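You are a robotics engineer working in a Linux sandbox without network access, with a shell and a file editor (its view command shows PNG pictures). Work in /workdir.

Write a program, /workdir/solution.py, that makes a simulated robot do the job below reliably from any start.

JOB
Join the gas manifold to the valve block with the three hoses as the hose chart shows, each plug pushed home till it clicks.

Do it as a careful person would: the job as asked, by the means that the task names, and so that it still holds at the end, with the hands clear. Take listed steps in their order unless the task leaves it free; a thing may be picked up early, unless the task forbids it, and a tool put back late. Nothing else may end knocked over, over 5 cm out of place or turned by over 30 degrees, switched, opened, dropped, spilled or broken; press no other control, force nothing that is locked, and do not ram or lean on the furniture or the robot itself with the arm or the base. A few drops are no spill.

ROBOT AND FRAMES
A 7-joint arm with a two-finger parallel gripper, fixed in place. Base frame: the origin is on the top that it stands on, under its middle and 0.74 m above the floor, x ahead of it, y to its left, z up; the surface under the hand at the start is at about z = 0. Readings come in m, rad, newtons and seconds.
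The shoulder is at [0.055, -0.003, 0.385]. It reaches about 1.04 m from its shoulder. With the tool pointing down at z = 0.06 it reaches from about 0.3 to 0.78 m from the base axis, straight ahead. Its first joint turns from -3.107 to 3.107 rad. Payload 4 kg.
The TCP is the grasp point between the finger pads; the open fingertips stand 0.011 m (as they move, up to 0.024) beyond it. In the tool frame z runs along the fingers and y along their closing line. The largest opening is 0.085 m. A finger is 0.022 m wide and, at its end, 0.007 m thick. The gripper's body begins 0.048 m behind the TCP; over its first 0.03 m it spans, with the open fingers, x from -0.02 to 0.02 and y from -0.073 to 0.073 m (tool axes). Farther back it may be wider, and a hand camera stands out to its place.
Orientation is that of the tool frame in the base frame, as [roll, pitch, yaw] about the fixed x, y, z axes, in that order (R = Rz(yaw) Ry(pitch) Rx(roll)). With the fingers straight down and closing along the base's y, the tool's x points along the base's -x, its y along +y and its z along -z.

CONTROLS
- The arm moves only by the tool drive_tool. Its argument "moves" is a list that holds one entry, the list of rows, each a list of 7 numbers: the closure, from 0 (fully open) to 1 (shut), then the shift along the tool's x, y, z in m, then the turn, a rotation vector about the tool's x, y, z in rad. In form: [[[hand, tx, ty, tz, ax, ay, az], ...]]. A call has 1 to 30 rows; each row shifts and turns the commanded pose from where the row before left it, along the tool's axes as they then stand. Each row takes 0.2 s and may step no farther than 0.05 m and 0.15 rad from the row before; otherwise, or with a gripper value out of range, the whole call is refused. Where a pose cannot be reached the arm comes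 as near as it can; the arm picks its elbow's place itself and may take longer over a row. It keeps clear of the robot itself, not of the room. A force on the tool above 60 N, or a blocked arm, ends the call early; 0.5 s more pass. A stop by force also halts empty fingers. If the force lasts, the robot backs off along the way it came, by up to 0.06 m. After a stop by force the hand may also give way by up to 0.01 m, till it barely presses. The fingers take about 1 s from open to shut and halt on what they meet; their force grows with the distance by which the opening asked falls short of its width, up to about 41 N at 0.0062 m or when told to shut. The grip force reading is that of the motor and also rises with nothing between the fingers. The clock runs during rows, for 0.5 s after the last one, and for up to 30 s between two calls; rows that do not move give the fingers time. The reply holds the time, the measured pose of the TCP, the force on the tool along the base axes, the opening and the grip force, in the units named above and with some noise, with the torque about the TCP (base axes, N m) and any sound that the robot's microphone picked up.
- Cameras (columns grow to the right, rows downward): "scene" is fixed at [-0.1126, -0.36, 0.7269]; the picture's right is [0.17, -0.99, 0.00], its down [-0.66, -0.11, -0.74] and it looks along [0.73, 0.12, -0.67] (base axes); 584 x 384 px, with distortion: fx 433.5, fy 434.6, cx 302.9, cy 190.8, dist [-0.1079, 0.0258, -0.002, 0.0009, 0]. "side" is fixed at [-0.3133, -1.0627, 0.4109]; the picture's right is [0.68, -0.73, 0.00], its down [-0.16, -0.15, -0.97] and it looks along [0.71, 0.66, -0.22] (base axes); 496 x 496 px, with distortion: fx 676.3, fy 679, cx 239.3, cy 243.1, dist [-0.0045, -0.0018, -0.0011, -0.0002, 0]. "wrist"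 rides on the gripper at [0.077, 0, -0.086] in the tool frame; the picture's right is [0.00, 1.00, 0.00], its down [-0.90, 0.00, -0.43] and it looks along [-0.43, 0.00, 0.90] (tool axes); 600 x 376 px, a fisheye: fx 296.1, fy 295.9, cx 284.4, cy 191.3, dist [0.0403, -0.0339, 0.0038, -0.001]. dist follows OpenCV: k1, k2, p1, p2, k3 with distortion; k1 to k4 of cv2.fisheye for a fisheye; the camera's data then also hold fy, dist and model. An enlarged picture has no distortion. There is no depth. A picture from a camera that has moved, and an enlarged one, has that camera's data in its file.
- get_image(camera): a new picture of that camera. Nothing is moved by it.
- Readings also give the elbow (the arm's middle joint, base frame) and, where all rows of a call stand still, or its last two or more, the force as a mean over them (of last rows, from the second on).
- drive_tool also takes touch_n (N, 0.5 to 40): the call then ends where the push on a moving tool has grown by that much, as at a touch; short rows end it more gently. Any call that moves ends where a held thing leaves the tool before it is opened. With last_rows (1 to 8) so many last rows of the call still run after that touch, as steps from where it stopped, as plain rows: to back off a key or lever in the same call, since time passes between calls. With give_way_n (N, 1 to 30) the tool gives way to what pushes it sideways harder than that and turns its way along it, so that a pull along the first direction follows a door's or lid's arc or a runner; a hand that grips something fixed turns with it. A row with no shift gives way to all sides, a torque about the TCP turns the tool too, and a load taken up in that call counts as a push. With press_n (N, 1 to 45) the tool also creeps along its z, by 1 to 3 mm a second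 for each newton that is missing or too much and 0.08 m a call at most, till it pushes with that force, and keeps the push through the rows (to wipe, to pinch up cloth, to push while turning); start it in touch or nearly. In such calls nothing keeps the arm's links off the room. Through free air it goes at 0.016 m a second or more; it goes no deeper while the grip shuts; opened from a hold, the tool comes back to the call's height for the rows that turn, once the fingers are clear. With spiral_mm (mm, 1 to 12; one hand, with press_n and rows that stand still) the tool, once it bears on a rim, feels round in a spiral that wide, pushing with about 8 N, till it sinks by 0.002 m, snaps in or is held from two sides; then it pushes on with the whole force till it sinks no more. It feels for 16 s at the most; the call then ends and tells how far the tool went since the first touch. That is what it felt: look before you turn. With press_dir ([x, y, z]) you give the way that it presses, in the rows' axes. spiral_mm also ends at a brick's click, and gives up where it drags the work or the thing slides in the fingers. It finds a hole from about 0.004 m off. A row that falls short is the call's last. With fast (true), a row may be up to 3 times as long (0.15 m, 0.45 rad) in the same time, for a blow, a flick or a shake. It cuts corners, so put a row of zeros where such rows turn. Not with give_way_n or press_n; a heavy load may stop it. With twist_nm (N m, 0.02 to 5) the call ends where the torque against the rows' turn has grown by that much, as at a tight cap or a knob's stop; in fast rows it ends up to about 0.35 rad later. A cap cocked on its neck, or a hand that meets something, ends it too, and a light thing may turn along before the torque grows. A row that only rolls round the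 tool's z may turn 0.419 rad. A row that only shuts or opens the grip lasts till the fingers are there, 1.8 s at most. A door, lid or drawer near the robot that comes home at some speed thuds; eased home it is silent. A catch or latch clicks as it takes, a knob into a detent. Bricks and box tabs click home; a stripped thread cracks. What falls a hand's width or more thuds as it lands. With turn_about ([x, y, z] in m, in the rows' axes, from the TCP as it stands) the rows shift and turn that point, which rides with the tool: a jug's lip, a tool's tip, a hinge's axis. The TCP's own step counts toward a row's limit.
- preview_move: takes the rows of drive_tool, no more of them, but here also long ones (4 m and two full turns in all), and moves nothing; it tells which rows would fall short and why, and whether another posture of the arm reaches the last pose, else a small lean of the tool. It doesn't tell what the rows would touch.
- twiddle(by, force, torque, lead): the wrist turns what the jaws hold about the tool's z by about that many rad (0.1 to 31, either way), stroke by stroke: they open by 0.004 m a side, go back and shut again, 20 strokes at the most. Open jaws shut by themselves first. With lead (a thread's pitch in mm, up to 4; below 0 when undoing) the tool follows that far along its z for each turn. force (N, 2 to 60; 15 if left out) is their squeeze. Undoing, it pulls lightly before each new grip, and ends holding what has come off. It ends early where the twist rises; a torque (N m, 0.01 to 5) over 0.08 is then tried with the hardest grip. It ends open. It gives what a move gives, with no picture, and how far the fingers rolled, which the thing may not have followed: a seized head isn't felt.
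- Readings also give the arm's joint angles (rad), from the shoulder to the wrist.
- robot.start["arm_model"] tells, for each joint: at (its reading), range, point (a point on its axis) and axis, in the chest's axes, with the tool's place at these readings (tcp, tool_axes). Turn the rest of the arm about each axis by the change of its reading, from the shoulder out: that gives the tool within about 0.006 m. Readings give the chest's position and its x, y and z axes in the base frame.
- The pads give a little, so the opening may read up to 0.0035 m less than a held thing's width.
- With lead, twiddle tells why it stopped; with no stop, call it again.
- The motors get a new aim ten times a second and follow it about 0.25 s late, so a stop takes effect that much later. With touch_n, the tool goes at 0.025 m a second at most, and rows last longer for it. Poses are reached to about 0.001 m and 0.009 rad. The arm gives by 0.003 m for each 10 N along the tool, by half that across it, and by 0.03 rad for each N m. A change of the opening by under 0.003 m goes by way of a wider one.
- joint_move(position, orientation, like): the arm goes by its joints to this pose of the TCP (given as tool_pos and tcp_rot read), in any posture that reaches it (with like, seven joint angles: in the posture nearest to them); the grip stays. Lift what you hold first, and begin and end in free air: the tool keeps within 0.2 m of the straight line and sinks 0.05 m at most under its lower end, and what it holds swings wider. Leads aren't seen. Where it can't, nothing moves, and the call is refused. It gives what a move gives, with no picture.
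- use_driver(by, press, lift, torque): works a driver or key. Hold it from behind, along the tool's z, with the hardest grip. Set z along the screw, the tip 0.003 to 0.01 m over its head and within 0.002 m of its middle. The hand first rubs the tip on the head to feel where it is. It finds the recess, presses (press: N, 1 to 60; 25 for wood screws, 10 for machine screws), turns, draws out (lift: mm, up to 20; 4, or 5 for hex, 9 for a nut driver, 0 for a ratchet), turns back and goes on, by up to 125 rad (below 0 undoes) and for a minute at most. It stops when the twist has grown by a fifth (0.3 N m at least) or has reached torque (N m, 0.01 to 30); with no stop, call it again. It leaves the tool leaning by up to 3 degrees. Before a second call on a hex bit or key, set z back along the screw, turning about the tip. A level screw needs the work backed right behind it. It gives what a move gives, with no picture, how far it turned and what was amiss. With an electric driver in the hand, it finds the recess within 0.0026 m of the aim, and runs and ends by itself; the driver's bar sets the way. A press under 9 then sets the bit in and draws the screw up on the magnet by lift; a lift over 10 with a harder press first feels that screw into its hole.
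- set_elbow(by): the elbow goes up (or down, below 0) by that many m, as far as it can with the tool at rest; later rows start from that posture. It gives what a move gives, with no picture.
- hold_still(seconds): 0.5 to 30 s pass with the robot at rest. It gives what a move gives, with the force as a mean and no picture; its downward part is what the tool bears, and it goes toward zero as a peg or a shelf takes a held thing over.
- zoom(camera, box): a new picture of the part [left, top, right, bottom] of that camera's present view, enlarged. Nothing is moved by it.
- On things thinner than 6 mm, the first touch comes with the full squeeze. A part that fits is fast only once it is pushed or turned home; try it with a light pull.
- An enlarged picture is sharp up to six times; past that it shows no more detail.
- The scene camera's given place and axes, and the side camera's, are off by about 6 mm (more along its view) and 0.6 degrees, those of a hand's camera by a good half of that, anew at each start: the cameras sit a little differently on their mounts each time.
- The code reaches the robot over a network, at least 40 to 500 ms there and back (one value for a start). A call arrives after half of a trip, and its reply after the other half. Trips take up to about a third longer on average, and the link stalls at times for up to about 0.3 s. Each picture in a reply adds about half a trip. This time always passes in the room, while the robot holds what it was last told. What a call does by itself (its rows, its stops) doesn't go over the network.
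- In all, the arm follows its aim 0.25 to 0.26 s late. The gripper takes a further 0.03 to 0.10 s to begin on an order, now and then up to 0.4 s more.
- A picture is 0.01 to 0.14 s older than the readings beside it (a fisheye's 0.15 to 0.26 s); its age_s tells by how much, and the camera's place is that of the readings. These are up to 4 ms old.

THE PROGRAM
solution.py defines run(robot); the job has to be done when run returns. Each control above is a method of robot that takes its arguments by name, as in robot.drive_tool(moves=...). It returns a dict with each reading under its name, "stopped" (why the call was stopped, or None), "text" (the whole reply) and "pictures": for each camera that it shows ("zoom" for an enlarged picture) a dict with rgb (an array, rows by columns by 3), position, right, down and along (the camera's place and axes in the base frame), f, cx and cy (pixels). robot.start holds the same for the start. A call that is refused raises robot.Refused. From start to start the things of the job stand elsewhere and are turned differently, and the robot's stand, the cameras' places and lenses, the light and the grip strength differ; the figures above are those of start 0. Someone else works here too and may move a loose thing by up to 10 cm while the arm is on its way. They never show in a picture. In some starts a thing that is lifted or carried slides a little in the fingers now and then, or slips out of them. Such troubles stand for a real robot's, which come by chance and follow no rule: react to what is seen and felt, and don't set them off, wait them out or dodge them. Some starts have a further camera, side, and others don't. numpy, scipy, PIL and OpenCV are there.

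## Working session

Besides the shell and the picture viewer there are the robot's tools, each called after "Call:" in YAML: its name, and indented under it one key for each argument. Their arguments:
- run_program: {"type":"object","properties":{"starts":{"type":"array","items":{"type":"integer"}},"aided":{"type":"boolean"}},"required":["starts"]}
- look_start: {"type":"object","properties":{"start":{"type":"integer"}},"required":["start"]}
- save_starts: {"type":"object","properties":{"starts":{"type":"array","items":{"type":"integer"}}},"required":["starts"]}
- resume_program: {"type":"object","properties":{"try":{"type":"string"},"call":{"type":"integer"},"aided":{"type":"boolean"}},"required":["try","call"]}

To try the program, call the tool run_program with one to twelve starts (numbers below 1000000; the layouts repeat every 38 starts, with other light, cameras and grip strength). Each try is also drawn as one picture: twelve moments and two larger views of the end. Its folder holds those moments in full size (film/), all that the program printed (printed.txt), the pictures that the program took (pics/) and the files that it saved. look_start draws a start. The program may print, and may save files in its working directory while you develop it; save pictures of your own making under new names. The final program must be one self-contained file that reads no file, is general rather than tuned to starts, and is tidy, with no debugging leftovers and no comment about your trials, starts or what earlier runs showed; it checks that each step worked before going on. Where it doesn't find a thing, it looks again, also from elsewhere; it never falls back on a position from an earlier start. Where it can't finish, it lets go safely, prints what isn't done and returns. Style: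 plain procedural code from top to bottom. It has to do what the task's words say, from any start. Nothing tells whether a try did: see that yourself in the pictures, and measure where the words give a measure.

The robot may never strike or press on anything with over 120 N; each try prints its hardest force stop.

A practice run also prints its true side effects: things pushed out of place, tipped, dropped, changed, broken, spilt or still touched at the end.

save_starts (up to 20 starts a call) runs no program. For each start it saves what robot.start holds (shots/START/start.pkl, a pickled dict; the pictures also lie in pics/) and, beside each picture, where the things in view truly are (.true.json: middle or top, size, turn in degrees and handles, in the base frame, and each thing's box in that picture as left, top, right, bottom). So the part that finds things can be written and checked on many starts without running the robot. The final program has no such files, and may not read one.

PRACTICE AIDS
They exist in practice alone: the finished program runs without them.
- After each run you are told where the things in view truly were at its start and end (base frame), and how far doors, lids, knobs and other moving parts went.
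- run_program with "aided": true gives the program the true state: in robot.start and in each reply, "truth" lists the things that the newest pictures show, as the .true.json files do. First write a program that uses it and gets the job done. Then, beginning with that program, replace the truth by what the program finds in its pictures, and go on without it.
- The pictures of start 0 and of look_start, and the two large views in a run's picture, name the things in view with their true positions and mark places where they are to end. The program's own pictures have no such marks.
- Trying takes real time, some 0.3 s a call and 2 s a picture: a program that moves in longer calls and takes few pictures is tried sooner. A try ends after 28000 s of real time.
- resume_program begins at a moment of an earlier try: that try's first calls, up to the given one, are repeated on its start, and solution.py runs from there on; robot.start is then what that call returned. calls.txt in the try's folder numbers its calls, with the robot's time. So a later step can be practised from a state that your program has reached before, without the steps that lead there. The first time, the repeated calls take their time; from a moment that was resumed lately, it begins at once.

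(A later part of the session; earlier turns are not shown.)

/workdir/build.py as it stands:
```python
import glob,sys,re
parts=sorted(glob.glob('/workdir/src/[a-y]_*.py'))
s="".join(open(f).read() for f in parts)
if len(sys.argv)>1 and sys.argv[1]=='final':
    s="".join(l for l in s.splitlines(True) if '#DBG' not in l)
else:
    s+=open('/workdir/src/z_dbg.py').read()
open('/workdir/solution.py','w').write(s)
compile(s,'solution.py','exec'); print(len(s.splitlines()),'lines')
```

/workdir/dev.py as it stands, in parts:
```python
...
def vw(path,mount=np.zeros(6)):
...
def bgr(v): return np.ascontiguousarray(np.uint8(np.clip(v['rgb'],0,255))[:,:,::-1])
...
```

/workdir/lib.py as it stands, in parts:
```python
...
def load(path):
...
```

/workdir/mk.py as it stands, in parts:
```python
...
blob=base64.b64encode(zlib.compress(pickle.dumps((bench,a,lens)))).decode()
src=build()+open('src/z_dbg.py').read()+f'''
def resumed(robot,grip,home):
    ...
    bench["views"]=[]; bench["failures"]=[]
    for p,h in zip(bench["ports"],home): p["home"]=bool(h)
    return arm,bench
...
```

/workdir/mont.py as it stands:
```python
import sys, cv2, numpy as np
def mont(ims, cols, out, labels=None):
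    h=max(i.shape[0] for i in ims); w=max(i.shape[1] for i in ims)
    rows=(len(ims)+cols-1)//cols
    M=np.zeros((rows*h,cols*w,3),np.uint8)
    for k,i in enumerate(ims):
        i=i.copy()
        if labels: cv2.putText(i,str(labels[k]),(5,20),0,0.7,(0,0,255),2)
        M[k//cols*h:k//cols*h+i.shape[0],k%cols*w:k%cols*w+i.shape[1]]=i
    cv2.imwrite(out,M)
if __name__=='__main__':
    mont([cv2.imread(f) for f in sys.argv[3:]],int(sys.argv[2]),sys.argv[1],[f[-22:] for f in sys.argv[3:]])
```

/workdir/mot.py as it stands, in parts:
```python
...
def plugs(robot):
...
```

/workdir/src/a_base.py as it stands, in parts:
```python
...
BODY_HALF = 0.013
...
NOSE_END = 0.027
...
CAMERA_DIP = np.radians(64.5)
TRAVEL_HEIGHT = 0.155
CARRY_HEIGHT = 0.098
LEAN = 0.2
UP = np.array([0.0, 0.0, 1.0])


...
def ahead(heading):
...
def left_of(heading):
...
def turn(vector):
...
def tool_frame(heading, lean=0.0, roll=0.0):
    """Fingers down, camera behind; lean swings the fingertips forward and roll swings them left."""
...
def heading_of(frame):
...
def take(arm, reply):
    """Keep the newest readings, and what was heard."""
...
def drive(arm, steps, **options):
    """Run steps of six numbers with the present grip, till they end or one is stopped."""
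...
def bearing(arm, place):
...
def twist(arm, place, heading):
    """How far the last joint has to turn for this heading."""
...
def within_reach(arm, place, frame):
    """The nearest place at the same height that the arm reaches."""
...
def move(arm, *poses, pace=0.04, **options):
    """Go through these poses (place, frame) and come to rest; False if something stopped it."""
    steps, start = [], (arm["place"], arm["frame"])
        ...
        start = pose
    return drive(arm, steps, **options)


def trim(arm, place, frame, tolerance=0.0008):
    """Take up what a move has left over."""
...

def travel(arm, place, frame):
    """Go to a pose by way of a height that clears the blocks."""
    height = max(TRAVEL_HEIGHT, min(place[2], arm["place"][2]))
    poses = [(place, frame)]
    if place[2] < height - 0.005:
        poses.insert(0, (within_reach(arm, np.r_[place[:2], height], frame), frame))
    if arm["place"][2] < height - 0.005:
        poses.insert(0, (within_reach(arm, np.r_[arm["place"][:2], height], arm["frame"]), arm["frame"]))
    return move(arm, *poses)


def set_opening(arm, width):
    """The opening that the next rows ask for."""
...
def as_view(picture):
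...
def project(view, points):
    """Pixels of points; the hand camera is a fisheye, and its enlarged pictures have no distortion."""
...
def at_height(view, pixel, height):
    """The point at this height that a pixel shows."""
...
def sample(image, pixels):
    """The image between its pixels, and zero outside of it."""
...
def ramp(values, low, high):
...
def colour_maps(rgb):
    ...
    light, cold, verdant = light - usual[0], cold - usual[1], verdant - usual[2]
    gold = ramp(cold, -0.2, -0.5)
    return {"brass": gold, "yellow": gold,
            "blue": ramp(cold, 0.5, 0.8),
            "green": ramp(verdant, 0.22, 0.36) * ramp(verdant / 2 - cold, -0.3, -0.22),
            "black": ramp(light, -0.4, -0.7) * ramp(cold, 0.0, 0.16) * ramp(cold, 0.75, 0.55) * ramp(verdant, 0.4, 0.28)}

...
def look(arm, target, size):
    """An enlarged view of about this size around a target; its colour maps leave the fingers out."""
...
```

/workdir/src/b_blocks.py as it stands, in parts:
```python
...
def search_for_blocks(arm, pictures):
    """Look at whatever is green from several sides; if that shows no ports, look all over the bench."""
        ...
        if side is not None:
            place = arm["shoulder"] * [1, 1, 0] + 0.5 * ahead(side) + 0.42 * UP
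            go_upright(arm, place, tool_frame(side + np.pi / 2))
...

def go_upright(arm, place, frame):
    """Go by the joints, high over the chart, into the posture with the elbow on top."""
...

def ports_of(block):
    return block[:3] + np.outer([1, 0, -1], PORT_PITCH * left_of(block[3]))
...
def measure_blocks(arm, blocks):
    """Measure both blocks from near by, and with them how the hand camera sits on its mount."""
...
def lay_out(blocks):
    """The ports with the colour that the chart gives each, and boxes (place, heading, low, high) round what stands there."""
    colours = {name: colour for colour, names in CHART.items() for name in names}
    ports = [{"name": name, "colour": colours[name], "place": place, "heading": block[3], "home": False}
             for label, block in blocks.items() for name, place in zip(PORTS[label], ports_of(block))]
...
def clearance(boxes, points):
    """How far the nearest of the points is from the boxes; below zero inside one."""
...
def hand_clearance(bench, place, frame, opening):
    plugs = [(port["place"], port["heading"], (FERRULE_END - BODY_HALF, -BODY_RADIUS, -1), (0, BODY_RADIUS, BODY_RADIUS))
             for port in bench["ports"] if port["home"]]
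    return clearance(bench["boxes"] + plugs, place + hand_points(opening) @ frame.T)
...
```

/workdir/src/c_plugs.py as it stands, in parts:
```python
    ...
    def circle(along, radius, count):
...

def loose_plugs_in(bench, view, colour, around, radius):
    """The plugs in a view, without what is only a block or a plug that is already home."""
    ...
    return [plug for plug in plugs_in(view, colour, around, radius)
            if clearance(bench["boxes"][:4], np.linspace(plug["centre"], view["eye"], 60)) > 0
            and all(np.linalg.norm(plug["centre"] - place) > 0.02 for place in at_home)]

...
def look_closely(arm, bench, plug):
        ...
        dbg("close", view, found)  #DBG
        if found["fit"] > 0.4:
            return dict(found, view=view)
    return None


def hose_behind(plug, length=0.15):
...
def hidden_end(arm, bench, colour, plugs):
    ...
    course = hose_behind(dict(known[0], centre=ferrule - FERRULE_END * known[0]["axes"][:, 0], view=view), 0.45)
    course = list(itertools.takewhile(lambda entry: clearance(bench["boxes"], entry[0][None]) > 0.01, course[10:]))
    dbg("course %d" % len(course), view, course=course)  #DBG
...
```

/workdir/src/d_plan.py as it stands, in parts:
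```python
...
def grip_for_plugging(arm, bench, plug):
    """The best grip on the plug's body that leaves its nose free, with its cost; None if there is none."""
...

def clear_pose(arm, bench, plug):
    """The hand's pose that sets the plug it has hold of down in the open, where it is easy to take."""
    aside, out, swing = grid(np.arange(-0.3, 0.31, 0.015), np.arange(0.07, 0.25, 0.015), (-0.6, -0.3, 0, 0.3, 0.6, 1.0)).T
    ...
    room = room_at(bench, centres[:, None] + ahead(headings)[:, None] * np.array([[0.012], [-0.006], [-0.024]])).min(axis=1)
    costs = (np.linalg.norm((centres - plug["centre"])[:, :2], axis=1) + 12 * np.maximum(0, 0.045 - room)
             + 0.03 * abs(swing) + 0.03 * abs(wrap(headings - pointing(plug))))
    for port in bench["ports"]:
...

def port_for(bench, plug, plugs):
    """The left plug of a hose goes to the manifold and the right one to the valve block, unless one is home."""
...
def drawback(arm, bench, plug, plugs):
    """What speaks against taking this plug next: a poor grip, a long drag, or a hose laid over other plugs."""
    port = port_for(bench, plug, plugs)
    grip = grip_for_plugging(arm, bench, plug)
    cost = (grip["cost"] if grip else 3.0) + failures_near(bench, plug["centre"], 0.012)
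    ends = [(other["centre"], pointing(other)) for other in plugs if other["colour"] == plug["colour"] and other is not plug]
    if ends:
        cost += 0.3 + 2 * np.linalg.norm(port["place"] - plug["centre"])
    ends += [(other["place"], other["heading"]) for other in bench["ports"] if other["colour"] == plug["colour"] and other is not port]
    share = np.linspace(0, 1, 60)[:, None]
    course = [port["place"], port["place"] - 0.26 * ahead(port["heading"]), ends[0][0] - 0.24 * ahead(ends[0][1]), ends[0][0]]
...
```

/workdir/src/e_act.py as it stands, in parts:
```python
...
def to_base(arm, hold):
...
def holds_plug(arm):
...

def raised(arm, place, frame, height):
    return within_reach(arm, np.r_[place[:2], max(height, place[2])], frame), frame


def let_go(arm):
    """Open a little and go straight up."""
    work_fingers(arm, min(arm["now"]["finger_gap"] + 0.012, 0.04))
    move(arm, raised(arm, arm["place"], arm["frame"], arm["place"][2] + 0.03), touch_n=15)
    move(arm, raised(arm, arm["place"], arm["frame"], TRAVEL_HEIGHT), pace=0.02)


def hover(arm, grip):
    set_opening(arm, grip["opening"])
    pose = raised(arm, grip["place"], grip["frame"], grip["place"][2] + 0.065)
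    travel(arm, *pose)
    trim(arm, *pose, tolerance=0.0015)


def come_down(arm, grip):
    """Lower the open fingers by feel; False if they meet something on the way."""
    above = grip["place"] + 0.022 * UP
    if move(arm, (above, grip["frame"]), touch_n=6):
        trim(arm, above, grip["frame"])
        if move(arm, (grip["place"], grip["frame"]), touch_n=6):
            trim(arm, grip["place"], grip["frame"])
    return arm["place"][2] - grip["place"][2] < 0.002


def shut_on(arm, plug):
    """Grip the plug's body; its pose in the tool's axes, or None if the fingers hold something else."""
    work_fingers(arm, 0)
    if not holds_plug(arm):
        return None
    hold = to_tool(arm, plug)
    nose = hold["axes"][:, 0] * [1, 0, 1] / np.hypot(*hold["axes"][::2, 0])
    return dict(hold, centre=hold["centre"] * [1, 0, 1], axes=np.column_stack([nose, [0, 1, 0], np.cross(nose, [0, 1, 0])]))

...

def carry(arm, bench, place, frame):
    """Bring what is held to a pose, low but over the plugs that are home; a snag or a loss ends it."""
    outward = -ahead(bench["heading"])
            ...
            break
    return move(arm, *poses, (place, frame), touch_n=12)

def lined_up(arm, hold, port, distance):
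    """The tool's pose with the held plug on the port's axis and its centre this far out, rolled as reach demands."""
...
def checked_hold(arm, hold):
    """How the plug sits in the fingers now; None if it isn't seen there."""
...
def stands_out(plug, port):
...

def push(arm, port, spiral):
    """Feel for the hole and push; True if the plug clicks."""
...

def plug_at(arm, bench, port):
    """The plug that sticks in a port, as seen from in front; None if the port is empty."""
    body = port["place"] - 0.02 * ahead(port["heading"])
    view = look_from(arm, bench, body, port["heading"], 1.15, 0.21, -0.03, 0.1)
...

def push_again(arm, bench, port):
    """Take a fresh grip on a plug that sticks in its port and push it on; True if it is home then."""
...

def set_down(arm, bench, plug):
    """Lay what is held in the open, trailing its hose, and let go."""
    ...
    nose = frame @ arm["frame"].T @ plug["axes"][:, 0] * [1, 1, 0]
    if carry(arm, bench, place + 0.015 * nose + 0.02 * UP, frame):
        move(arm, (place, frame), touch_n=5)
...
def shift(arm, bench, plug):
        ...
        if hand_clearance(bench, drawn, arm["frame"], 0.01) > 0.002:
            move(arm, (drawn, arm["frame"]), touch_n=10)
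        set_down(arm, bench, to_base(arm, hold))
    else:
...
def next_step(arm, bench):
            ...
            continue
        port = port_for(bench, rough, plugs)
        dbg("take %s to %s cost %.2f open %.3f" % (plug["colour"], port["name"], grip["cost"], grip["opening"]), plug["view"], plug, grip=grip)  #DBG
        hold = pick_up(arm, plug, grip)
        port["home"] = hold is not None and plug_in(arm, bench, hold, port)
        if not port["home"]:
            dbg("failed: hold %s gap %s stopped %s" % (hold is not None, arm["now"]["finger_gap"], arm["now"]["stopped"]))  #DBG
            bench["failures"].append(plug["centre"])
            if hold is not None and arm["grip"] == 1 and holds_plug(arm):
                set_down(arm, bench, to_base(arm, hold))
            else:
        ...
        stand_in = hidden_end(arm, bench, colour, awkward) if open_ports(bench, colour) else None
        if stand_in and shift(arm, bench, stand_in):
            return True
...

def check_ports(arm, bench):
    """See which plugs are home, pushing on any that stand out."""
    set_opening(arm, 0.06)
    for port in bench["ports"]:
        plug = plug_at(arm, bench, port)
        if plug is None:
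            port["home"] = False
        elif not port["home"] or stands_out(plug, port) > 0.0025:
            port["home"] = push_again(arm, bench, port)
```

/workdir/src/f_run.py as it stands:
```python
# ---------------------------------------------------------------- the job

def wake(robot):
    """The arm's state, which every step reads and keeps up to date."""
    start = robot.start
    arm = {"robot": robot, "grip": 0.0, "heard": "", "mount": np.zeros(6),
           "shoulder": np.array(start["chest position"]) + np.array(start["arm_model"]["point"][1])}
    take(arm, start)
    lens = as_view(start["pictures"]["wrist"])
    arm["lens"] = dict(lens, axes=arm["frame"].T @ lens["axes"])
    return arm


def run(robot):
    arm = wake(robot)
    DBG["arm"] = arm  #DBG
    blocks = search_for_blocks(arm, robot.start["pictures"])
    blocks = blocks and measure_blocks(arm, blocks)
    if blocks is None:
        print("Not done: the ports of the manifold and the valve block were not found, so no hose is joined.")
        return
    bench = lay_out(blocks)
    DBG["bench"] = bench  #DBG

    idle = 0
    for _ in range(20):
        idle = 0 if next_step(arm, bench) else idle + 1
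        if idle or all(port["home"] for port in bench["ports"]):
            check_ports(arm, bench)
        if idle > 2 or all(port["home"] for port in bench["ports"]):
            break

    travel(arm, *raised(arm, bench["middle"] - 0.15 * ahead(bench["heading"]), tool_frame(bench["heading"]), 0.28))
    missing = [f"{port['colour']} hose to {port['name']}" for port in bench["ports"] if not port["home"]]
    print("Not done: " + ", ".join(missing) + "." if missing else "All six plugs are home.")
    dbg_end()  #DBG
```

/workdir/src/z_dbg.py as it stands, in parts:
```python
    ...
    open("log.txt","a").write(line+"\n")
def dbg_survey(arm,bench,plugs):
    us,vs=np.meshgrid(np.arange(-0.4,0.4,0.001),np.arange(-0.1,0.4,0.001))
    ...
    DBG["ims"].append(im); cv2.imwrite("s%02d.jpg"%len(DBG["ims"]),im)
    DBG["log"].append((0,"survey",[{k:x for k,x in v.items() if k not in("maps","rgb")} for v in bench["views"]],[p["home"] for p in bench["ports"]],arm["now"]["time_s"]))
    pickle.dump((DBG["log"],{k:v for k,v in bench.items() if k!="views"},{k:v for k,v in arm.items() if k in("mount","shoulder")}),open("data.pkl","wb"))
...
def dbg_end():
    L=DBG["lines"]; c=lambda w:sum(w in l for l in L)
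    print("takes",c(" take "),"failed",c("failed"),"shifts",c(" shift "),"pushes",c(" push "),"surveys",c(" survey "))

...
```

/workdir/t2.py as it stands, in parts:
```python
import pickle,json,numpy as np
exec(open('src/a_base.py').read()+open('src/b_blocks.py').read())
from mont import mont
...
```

```bash
cd /workdir && rm -f src/wake.txt && cp -r src v/src_011 && python3 - <<'E'
def sub(p,*pairs):
    s=open(p).read()
    for a,b in pairs:
        assert s.count(a)>=1,(p,a)
        s=s.replace(a,b)
    open(p,'w').write(s)

sub('src/a_base.py',
('''    """Go through these poses (place, frame) and come to rest; False if something stopped it."""''',
 '''    """Go through these poses (place, frame) and come to rest; False if it was stopped or fell short."""'''),
('''    return drive(arm, steps, **options)


def trim''','''    return (drive(arm, steps, **options) and np.linalg.norm(start[0] - arm["place"]) < 0.015
            and Rotation.from_matrix(start[1].T @ arm["frame"]).magnitude() < 0.12)


def trim'''),
('''def travel(arm, place, frame):
    """Go to a pose by way of a height that clears the blocks."""
    height = max(TRAVEL_HEIGHT, min(place[2], arm["place"][2]))
    poses = [(place, frame)]
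    if place[2] < height - 0.005:
        poses.insert(0, (within_reach(arm, np.r_[place[:2], height], frame), frame))
    if arm["place"][2] < height - 0.005:
        poses.insert(0, (within_reach(arm, np.r_[arm["place"][:2], height], arm["frame"]), arm["frame"]))
    return move(arm, *poses)
''','''def raised(arm, place, frame, height):
    return within_reach(arm, np.r_[place[:2], max(height, place[2])], frame), frame


def go_upright(arm, place, frame):
    """Go by the joints, high over the chart, into the posture with the elbow on top and the wrist unwound."""
    if arm["place"][2] < HIGH - 0.01:
        move(arm, raised(arm, arm["place"], arm["frame"], HIGH))
    above, _ = raised(arm, place, frame, HIGH)
    posture = [bearing(arm, place), 0.4, 0.0, 1.4, 0.0, 1.3, twist(arm, place, heading_of(frame))]
    try:
        take(arm, arm["robot"].joint_move(position=above.tolist(), like=[float(angle) for angle in posture],
                                          orientation=Rotation.from_matrix(frame).as_euler("xyz").tolist()))
    except arm["robot"].Refused:
        move(arm, (above, frame))
    return move(arm, raised(arm, place, frame, TRAVEL_HEIGHT), (place, frame))


def contorted(arm):
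    """Whether the elbow has sunk to one side or the wrist has flipped over."""
    joints = arm["now"]["joint angles"]
    return abs(joints[2]) > 1.0 or abs(joints[6] - twist(arm, arm["place"], heading_of(arm["frame"]))) > 1.9


def travel(arm, place, frame):
    """Take the empty hand to a pose by way of a height that clears the blocks."""
    height = max(TRAVEL_HEIGHT, min(place[2], arm["place"][2]))
    poses = [(place, frame)]
    if place[2] < height - 0.005:
        poses.insert(0, raised(arm, place, frame, height))
    if arm["place"][2] < height - 0.005:
        poses.insert(0, raised(arm, arm["place"], arm["frame"], height))
    arrived = move(arm, *poses)
    if contorted(arm): dbg("contorted %s twist %.2f" % (arm["now"]["joint angles"], twist(arm, arm["place"], heading_of(arm["frame"]))))  #DBG
    return go_upright(arm, place, frame) if contorted(arm) else arrived
'''),
('TRAVEL_HEIGHT = 0.155\n','HIGH = 0.43\nTRAVEL_HEIGHT = 0.155\n'),
('''    gold = ramp(cold, -0.2, -0.5)
    return {"brass": gold, "yellow": gold,
            "blue": ramp(cold, 0.5, 0.8),
''','''    gold, azure = ramp(cold, -0.2, -0.5), ramp(cold, 0.5, 0.8)
    grey = ramp(cold, 0.06, 0.2) * ramp(verdant, 0.4, 0.28) * (1 - cv2.dilate(azure, np.ones((5, 5))))
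    return {"brass": gold, "yellow": gold, "blue": azure, "black": grey * ramp(light, -0.15, -0.35),
'''),
('''ramp(verdant / 2 - cold, -0.3, -0.22),
            "black": ramp(light, -0.4, -0.7) * ramp(cold, 0.0, 0.16) * ramp(cold, 0.75, 0.55) * ramp(verdant, 0.4, 0.28)}''',
'''ramp(verdant / 2 - cold, -0.3, -0.22)}'''))

s=open('src/b_blocks.py').read()
i=s.index('def go_upright'); j=s.index('def ports_of'); s=s[:i]+s[j:]
s=s.replace('0.42 * UP','HIGH * UP').replace('"home": False}','"filled": False, "home": False,\n              "snags": 0}').replace('port["home"]','port["filled"]')
open('src/b_blocks.py','w').write(s)
for f in ('c_plugs','d_plan'):
    s=open(f'src/{f}.py').read().replace('port["home"]','port["filled"]'); open(f'src/{f}.py','w').write(s)
sub('src/z_dbg.py',('p["home"] for','p["filled"] for'))
sub('mk.py',('p["home"]=bool(h)','p["filled"]=bool(h); p["snags"]=0'))

sub('src/c_plugs.py',
('''        if found["fit"] > 0.4:
            return dict(found, view=view)
''','''        if found["fit"] > 0.4:
            return dict(found, view=view)
        if guess["likeness"] > 0.4:
            return dict(guess, view=view, fit=found["fit"])
'''))

sub('src/d_plan.py',
('''def clear_pose(arm, bench, plug):
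    """The hand's pose that sets the plug it has hold of down in the open, where it is easy to take."""''',
'''def clear_pose(arm, bench, plug):
    """The hand's pose that sets the plug it has hold of down in the open, toward its port and easy to take."""'''),
('12 * np.maximum(0, 0.045 - room)\n','12 * np.maximum(0, 0.04 - room)\n             + 0.8 * np.linalg.norm(centres - plug["port"]["place"], axis=1)\n'),
('''def port_for(bench, plug, plugs):''','''def port_for(bench, plug, plugs):'''),
('''    if ends:
        cost += 0.3 + 2 * np.linalg.norm(port["place"] - plug["centre"])
''','''    if ends:
        toward = np.sign((ends[0][0] - plug["centre"]) @ left_of(bench["heading"])) * left_of(bench["heading"])
        cost += 0.3 + 2 * np.linalg.norm(port["place"] - plug["centre"]) + 2.5 * ramp((port["place"] - ends[0][0]) @ toward, -0.04, 0)
'''),
('''a poor grip, a long drag, or a hose laid over other plugs."""
    port = port_for(bench, plug, plugs)
''','''a poor grip, a long drag, a loop, or a hose laid over other plugs."""
    port = plug["port"]
'''))

s=open('src/e_act.py').read()
i=s.index('def raised'); j=s.index('def let_go'); s=s[:i]+s[j:]
i=s.index('def push(arm'); j=s.index('def plug_at'); s=s[:i]+'''def push(arm, port, **feeling):
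    """Push toward the port; True if the plug clicks."""
    arm["heard"] = ""
    way = arm["frame"].T @ ahead(port["heading"])
    drive(arm, [np.zeros(6)] * (5 if feeling else 12), press_n=25, press_dir=way.tolist(), **feeling)
    return "snap" in arm["heard"] or "click" in arm["heard"]


'''+s[j:]
i=s.index('def push_again'); j=s.index('def set_down'); s=s[:i]+'''def push_again(arm, plug, port):
    """Take a fresh grip on a plug that stands out of its port and push it on."""
    level = tool_frame(port["heading"], 0.3)
    hold = {"centre": level.T @ (0.011 * ahead(port["heading"]) - 0.012 * UP), "axes": level.T @ turn(port["heading"] * UP)}
    place, frame = lined_up(arm, hold, port, BODY_HALF + stands_out(plug, port))
    grip = {"place": place, "frame": frame, "opening": 0.034}
    if hover(arm, grip) and come_down(arm, grip) and shut_on(arm, plug):
        push(arm, port)
    let_go(arm)


def plug_in(arm, bench, hold, port):
    """Carry the held plug to its port and push it home. True if it went in; if not, the hand may still hold it."""
    if not carry(arm, bench, *lined_up(arm, hold, port, 0.058), min(SNAG + 3 * port["snags"], 15)):
        port["snags"] += 1
        return False
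    for spiral in (4, 6, 8):
        hold = checked_hold(arm, hold) if holds_plug(arm) else None
        if hold is None:
            return False
        ready = lined_up(arm, hold, port, NOSE_END + 0.004)
        if hand_clearance(bench, *lined_up(arm, hold, port, BODY_HALF + 0.006), 0.02) < 0:
            return False
        if move(arm, lined_up(arm, hold, port, 0.045), ready, touch_n=SNAG):
            trim(arm, *ready, tolerance=0.0006)
        if not holds_plug(arm):
            return False
        clicked = push(arm, port, spiral_mm=spiral)
        left_over = stands_out(to_base(arm, hold), port)
        dbg("push %s clicked %s left %.1f: %s" % (port["name"], clicked, 1000 * left_over, str(arm["now"]["stopped"])[:40]))  #DBG
        if clicked or (left_over < 0.009 and stands_out(to_base(arm, checked_hold(arm, hold) or hold), port) < 0.01):
            if not clicked:
                push(arm, port)
            let_go(arm)
            return True
        move(arm, (arm["place"] - 0.028 * ahead(port["heading"]), arm["frame"]), touch_n=20)
    return False


'''+s[j:]
i=s.index('def check_ports'); s=s[:i]+'''def check_ports(arm, bench):
    """See which ports are filled, and push on the plugs that stand out till all of them are flush."""
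    for allowed in (0.001, 0.002, 0.002):
        for port in bench["ports"]:
            plug = plug_at(arm, bench, port)
            port["filled"] = plug is not None
            port["home"] = port["filled"] and stands_out(plug, port) < allowed
            if port["filled"] and not port["home"]:
                push_again(arm, plug, port)
        if all(port["home"] == port["filled"] for port in bench["ports"]):
            break


'''
open('src/e_act.py','w').write(s)
sub('src/e_act.py',
('''    set_opening(arm, grip["opening"])
    pose = raised(arm, grip["place"], grip["frame"], grip["place"][2] + 0.065)
    travel(arm, *pose)
    trim(arm, *pose, tolerance=0.0015)
''','''    """Bring the open fingers over a grip; False if they don't get there."""
    set_opening(arm, grip["opening"])
    pose = raised(arm, grip["place"], grip["frame"], grip["place"][2] + 0.065)
    return travel(arm, *pose) and trim(arm, *pose, tolerance=0.0015) < 0.005
'''),
('''    hover(arm, grip)
    view = look(''','''    if not hover(arm, grip):
        return None
    view = look('''),
('def carry(arm, bench, place, frame):','def carry(arm, bench, place, frame, pull):'),
('a snag or a loss ends it','such a pull or a loss ends it'),
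('(place, frame), touch_n=12)','(place, frame), touch_n=pull)'),
('''    body = port["place"] - 0.02''','''    set_opening(arm, 0.06)
    body = port["place"] - 0.02'''),
('0.02 * UP, frame):','0.02 * UP, frame, SNAG):'),
('''    hover(arm, grip)
    if come_down(arm, grip) and 0.003''','''    if hover(arm, grip) and come_down(arm, grip) and 0.003'''),
('touch_n=10)\n        set_down','touch_n=SNAG)\n        set_down'),
('''    dbg_survey(arm''','''    for rough in plugs:
        rough["port"] = port_for(bench, rough, plugs)
    dbg_survey(arm'''),
('''        grip = grip_for_plugging(arm, bench, plug)
        if grip is None or''','''        port = plug["port"] = rough["port"]
        grip = grip_for_plugging(arm, bench, plug) if plug["fit"] > 0.4 else None
        if grip is None or'''),
('''        port = port_for(bench, rough, plugs)
        dbg("take''','''        dbg("take'''),
('port["home"] = hold is not None','port["filled"] = hold is not None'),
('''        if not port["home"]:
            dbg("failed''','''        if not port["filled"]:
            dbg("failed'''),
('''hold is not None and arm["grip"] == 1 and holds_plug(arm):
                set_down(arm, bench, to_base(arm, hold))''','''hold is not None and holds_plug(arm):
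                set_down(arm, bench, dict(to_base(arm, hold), port=port))'''),
('''        if stand_in and shift(arm, bench, stand_in):''','''        if stand_in and shift(arm, bench, dict(stand_in, port=port_for(bench, stand_in, awkward))):'''))
sub('src/a_base.py',('LEAN = 0.2\n','LEAN = 0.2\nSNAG = 6  # newtons; a plug that is home holds little more\n'))
open('src/f_run.py','w').write('''# ---------------------------------------------------------------- the job

def wake(robot):
    """The arm's state, which every step reads and keeps up to date."""
    start = robot.start
    arm = {"robot": robot, "grip": 0.0, "heard": "", "mount": np.zeros(6),
           "shoulder": np.array(start["chest position"]) + np.array(start["arm_model"]["point"][1])}
    take(arm, start)
    lens = as_view(start["pictures"]["wrist"])
    arm["lens"] = dict(lens, axes=arm["frame"].T @ lens["axes"])
    return arm


def join_hoses(arm, bench):
    """Plug in one plug after another, look that all are home, and take the hand away."""
    idle = 0
    for _ in range(30):
        idle = 0 if next_step(arm, bench) else idle + 1
        if idle or all(port["filled"] for port in bench["ports"]):
            check_ports(arm, bench)
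        if idle > 2 or all(port["filled"] for port in bench["ports"]):
            break
    else:
        check_ports(arm, bench)
    travel(arm, *raised(arm, bench["middle"] - 0.15 * ahead(bench["heading"]), tool_frame(bench["heading"]), 0.28))


def run(robot):
    arm = wake(robot)
    DBG["arm"] = arm  #DBG
    for _ in range(3):
        blocks = search_for_blocks(arm, robot.start["pictures"])
        blocks = blocks and measure_blocks(arm, blocks)
        if blocks:
            break
    else:
        print("Not done: the ports of the manifold and the valve block were not found, so no hose is joined.")
        return

    bench = lay_out(blocks)
    DBG["bench"] = bench  #DBG
    try:
        join_hoses(arm, bench)
    except robot.Refused as refusal:
        print(f"The robot refused a call: {refusal}")
        let_go(arm)
    missing = [f"{port['colour']} hose to {port['name']}" for port in bench["ports"] if not port["home"]]
    print("Not done: " + ", ".join(missing) + "." if missing else "All six plugs are home.")
    dbg_end()  #DBG
''')
sub('src/z_dbg.py',('"surveys",c(" survey "))','"surveys",c(" survey "),"contorted",c("contorted"),"port looks",c(" port "))'))
E
python3 build.py && sed -i 's/ramp(cold, 0.0, 0.16)/X/' /dev/null; python3 t12.py; grep -n '"home"' solution.py
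```

```text
1177 lines
[(array([ 0.34 , -0.237,  0.009]), np.float32(0.5589709))]
[(array([ 0.343, -0.237,  0.009]), np.float32(1.0))]
448:    ports = [{"name": name, "colour": colours[name], "place": place, "heading": block[3], "filled": False, "home": False,
1065:            port["home"] = port["filled"] and stands_out(plug, port) < allowed
1066:            if port["filled"] and not port["home"]:
1068:        if all(port["home"] == port["filled"] for port in bench["ports"]):
1118:    missing = [f"{port['colour']} hose to {port['name']}" for port in bench["ports"] if not port["home"]]sed: couldn't edit /dev/null: not a regular file
```

View /workdir/v/a.png

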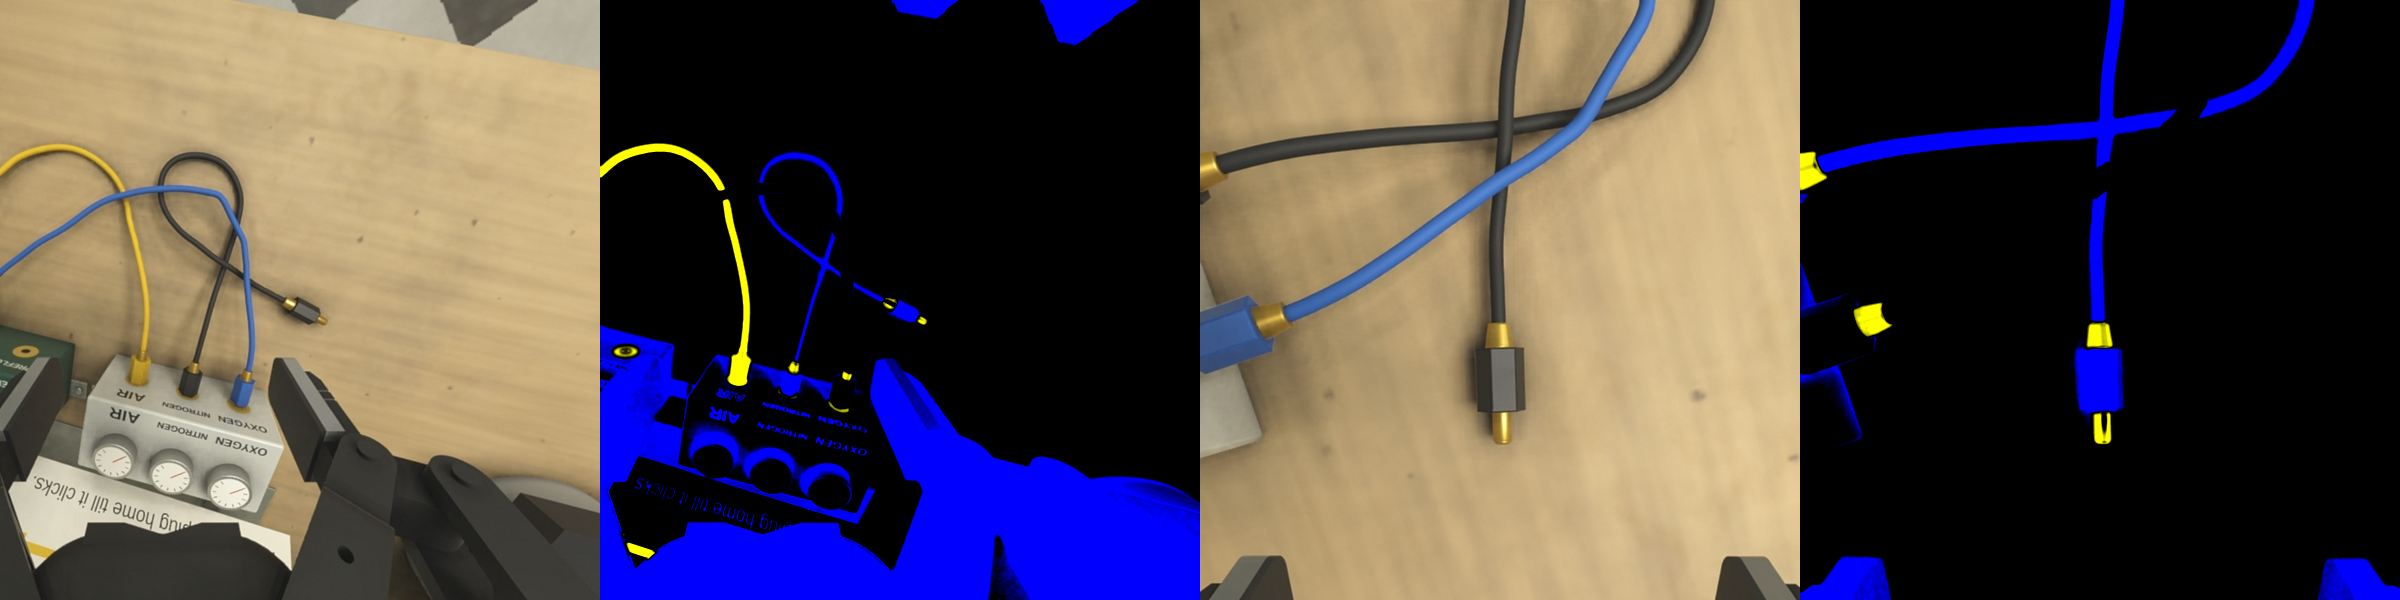

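```bash
cd /workdir; cat > t14.py <<'E'
from dev import *
old={}; exec("".join(open(f).read() for f in sorted(glob.glob('v/src_011/[a-y]_*.py'))),old)
def picfor(d,a,v,eyes):
    return min(eyes,key=lambda f:np.linalg.norm(eyes[f]+v['axes']@a['mount'][:3]-v['eye']))
for d in sorted(glob.glob('runs/01[01]_start*')):
    if not os.path.exists(d+'/data.pkl'): continue
    log,bench,a=pickle.load(open(d+'/data.pkl','rb'))
    fs=sorted(glob.glob(d+'/pics/*zoom.png'))
    eyes={f:np.array(json.load(open(f[:-4]+'.json'))['position']) for f in fs[:16]}
    e=[e for e in log if e[1]=='survey'][0]
    for p in bench['ports']: p['filled']=False
    out=[]
    for v in e[2][:2]:
        v=vw(picfor(d,a,v,eyes),a['mount'])
        t=at_height(v,[300,300],0)
        n=[round(float(p['likeness']),2) for p in loose_plugs_in(bench,v,'black',t,0.33)]
        v['maps']=old['colour_maps'](v['rgb'])
        o=[round(float(p['likeness']),2) for p in loose_plugs_in(bench,v,'black',t,0.33)]
        out.append((o,n))
    print(d[5:],out)
E
python3 t14.py; python3 build.py
```

```text
010_start0 [([1.0, 0.92], [0.92, 0.59]), ([0.49], [0.4])]
010_start13 [([1.0, 0.97], [0.87, 0.79]), ([], [])]
010_start24 [([0.88, 0.54], [0.68, 0.56]), ([0.95, 0.4], [0.79, 0.4])]
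010_start26 [([0.94, 0.8], [0.79, 0.49]), ([], [])]
011_start1 [([0.94, 0.77, 0.32], [0.88, 0.71, 0.29]), ([0.3], [0.33])]
011_start10 [([0.91, 0.95], [0.85, 0.93]), ([], [])]
011_start18 [([0.84], [0.78]), ([], [])]
011_start2 [([0.98, 1.0], [0.92, 0.81, 0.47, 0.46, 0.41, 0.37]), ([0.2], [])]
011_start24 [([0.93, 0.52, 0.26], [0.77, 0.51]), ([0.85, 0.32, 0.24], [0.68, 0.28])]
011_start29 [([0.97, 0.38, 0.26], [0.84, 0.38, 0.24]), ([], [0.22])]
011_start31 [([0.98, 0.97], [0.85, 0.71]), ([0.98, 0.41], [0.99, 0.29])]
011_start33 [([0.74, 0.61, 0.26], [0.75, 0.5, 0.21]), ([0.23], [0.24, 0.24])]
011_start4 [([0.81, 0.78], [0.59, 0.64]), ([0.66, 0.24], [0.95, 0.24])]
011_start7 [([0.97, 0.88], [0.88, 0.62]), ([], [])]
1177 lines
```

```bash
cd /workdir; python3 - <<'E'
p='src/a_base.py'; s=open(p).read()
a=s.index('    grey = ramp(cold'); b=s.index('            "green"')
s=s[:a]+'''    dark, sheen = ramp(light, -0.4, -0.7) * ramp(cold, 0.0, 0.16), ramp(light, -0.2, -0.4) * ramp(cold, 0.16, 0.26)
    return {"brass": gold, "yellow": gold, "blue": azure,
            "black": np.maximum(dark, sheen) * ramp(verdant, 0.4, 0.28) * (1 - cv2.dilate(azure, np.ones((3, 3)))),
'''+s[b:]
open(p,'w').write(s)
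E
cat >> t14.py <<'E'
    if d.endswith('start2'):
        v=vw(picfor(d,a,e[2][0],eyes),a['mount']); im=bgr(v)
        for p in loose_plugs_in(bench,v,'black',at_height(v,[300,300],0),0.33): cv2.circle(im,tuple(project(v,p['centre']).astype(int).tolist()),12,(0,0,255),1)
        mont([im,np.uint8(255*np.dstack([v['maps']['black'],v['maps']['brass'],v['maps']['brass']]))],2,'v/b.png')
E
python3 t14.py; python3 t12.py; python3 build.py
```

```text
010_start0 [([1.0, 0.92], [1.0, 0.92]), ([0.49], [0.48])]
010_start13 [([1.0, 0.97], [1.0, 0.97]), ([], [])]
010_start24 [([0.88, 0.54], [0.83, 0.55]), ([0.95, 0.4], [0.95, 0.4])]
010_start26 [([0.94, 0.8], [0.94, 0.8]), ([], [])]
011_start1 [([0.94, 0.77, 0.32], [0.94, 0.76, 0.32]), ([0.3], [0.32])]
011_start10 [([0.91, 0.95], [0.97, 0.95]), ([], [])]
011_start18 [([0.84], [0.84]), ([], [])]
011_start2 [([0.98, 1.0], [0.98, 0.97, 0.44, 0.42, 0.39, 0.36]), ([0.2], [0.2])]
011_start24 [([0.93, 0.52, 0.26], [0.93, 0.52, 0.25]), ([0.85, 0.32, 0.24], [0.85, 0.32, 0.26])]
011_start29 [([0.97, 0.38, 0.26], [0.94, 0.38, 0.26]), ([], [])]
011_start31 [([0.98, 0.97], [1.0, 0.97]), ([0.98, 0.41], [0.98, 0.41])]
011_start33 [([0.74, 0.61, 0.26], [0.8, 0.7, 0.24]), ([0.23], [0.27])]
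011_start4 [([0.81, 0.78], [0.81, 0.81]), ([0.66, 0.24], [0.96, 0.26])]
011_start7 [([0.97, 0.88], [0.97, 0.88]), ([], [])]
[(array([ 0.341, -0.238,  0.009]), np.float32(0.7570174))]
[(array([ 0.343, -0.238,  0.009]), np.float32(1.0))]
1178 lines
```

View /workdir/v/b.png

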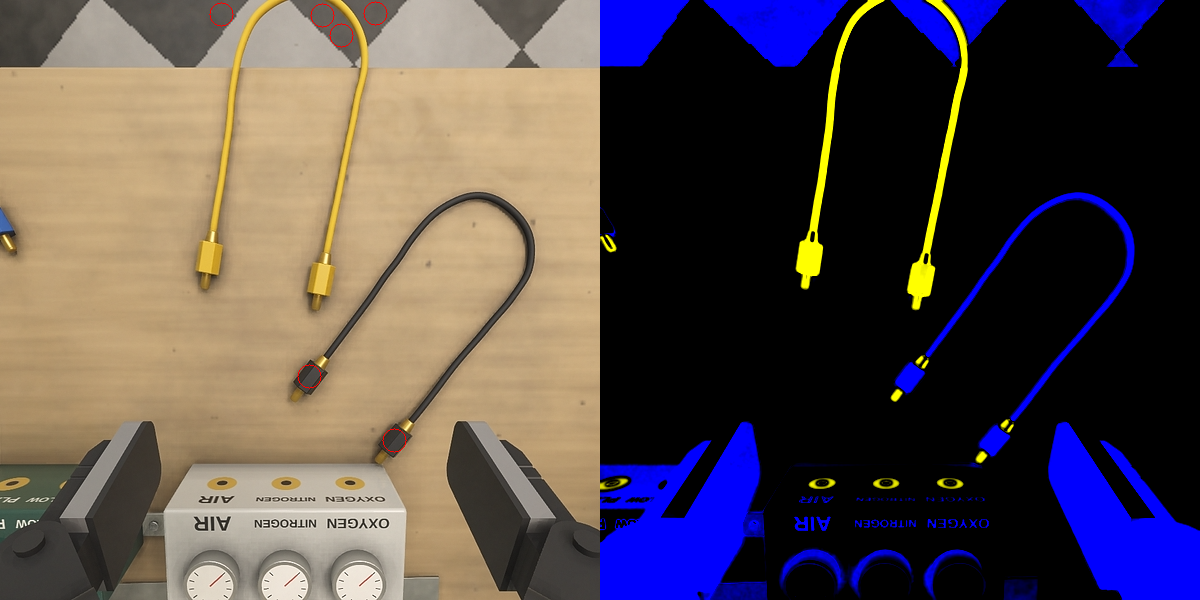

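```bash
cd /workdir; python3 - <<'E'
def sub(p,*pairs):
    s=open(p).read()
    for a,b in pairs:
        assert s.count(a)>=1,(p,a)
        s=s.replace(a,b)
    open(p,'w').write(s)
sub('src/a_base.py',('"blue": azure,\n','"blue": azure, "wood": ramp(abs(cold), 0.2, 0.12),\n'))
sub('src/c_plugs.py',
('''def loose_plugs_in(''','''def on_bench(view, place):
    """Whether wood shows round a place."""
    return sample(view["maps"]["wood"], project(view, place + 0.03 * ahead(np.linspace(0, 2 * np.pi, 24)))).mean() > 0.2


def loose_plugs_in('''),
('''            if clearance(bench["boxes"][:4], np.linspace(plug["centre"], view["eye"], 60)) > 0
''','''            if on_bench(view, plug["centre"]) and clearance(bench["boxes"][:4], np.linspace(plug["centre"], view["eye"], 60)) > 0
'''),
('''    course = list(itertools.takewhile(lambda entry: clearance(bench["boxes"], entry[0][None]) > 0.01, course[10:]))''',
'''    course = list(itertools.takewhile(lambda entry: on_bench(view, entry[0]) and clearance(bench["boxes"], entry[0][None]) > 0.01,
                                      course[10:]))'''))
E
sed -i "s/        v\['maps'\]=old\['colour_maps'\](v\['rgb'\])/        v['maps']=dict(old['colour_maps'](v['rgb']),wood=np.ones((600,600),np.float32))/" t14.py; python3 t14.py; python3 build.py
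cat > summ.py <<'E'
import sys,glob,re,os
for d in sorted(glob.glob(f'runs/{sys.argv[1]}_start*'),key=lambda d:int(d.split('start')[1])):
    if len(sys.argv)>2 and d.split('start')[1] not in sys.argv[2:]: continue
    if not os.path.exists(d+'/log.txt'): print(d,'no log'); continue
    out=[]
    for l in open(d+'/log.txt'):
        w=l.split(); uv=re.search(r'uv\((\S+) (\S+)\) h(\S+)',l); uv='(%.2f,%.2f,%s)'%(float(uv[1]),float(uv[2]),uv[3]) if uv else ''
        if w[0]=='cal': continue
        if w[1]=='take': out.append(f'{w[2][:3]}>{w[4][:3]}{uv}')
        elif w[1]=='shift': out.append(f'SHIFT@{w[0]}:{w[4][:3]}{uv}')
        elif w[1]=='failed:': out.append(f'FAILED@{w[0]}[{w[3]} {w[5]}]')
        elif w[1]=='hose': out.append('NOHOSE')
        elif w[1]=='contorted': out.append(f'cont@{w[0]}')
        elif w[1]=='course': out.append('COURSE'+w[2])
        elif w[1]=='push' and w[4]=='False': out.append(f'NOCLICK{w[6]}')
        elif w[1]=='port' and (float(w[5])>=1 or float(w[11])<0.4): out.append(f'out{w[5]}/{w[11]}')
        elif w[1]=='*':
            if 'pop' in l: out.append('POP@'+w[0])
            if 'thud' in l: out.append('THUD@'+w[0])
            if 'short' in l: out.append('short@'+w[0])
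            if '60' in l.split('|')[1] or 'block' in l: out.append('HARD@'+w[0])
            elif 'changed by' in l: out.append('touch@'+w[0])
    print(d[5:],' '.join(out))
E
```

```text
010_start0 [([1.0, 0.92], [1.0, 0.92]), ([0.49], [0.48])]
010_start13 [([1.0, 0.97], [1.0, 0.97]), ([], [])]
010_start24 [([0.88, 0.54], [0.83, 0.55]), ([0.95, 0.4], [0.95, 0.4])]
010_start26 [([0.94, 0.8], [0.94, 0.8]), ([], [])]
011_start1 [([0.94, 0.77, 0.32], [0.94, 0.76, 0.32]), ([0.3], [0.32])]
011_start10 [([0.91, 0.95], [0.97, 0.95]), ([], [])]
011_start18 [([0.84], [0.84]), ([], [])]
011_start2 [([0.98, 1.0], [0.98, 0.97]), ([0.2], [0.2])]
011_start24 [([0.93, 0.52, 0.26], [0.93, 0.52, 0.25]), ([0.85, 0.32, 0.24], [0.85, 0.32, 0.26])]
011_start29 [([0.97, 0.38, 0.26], [0.94, 0.26]), ([], [])]
011_start31 [([0.98, 0.97], [1.0, 0.97]), ([0.98, 0.41], [0.98, 0.41])]
011_start33 [([0.74, 0.61, 0.26], [0.8, 0.7, 0.24]), ([0.23], [0.27])]
011_start4 [([0.81, 0.78], [0.81, 0.81]), ([0.66, 0.24], [0.96, 0.26])]
011_start7 [([0.97, 0.88], [0.97, 0.88]), ([], [])]
1184 lines
```

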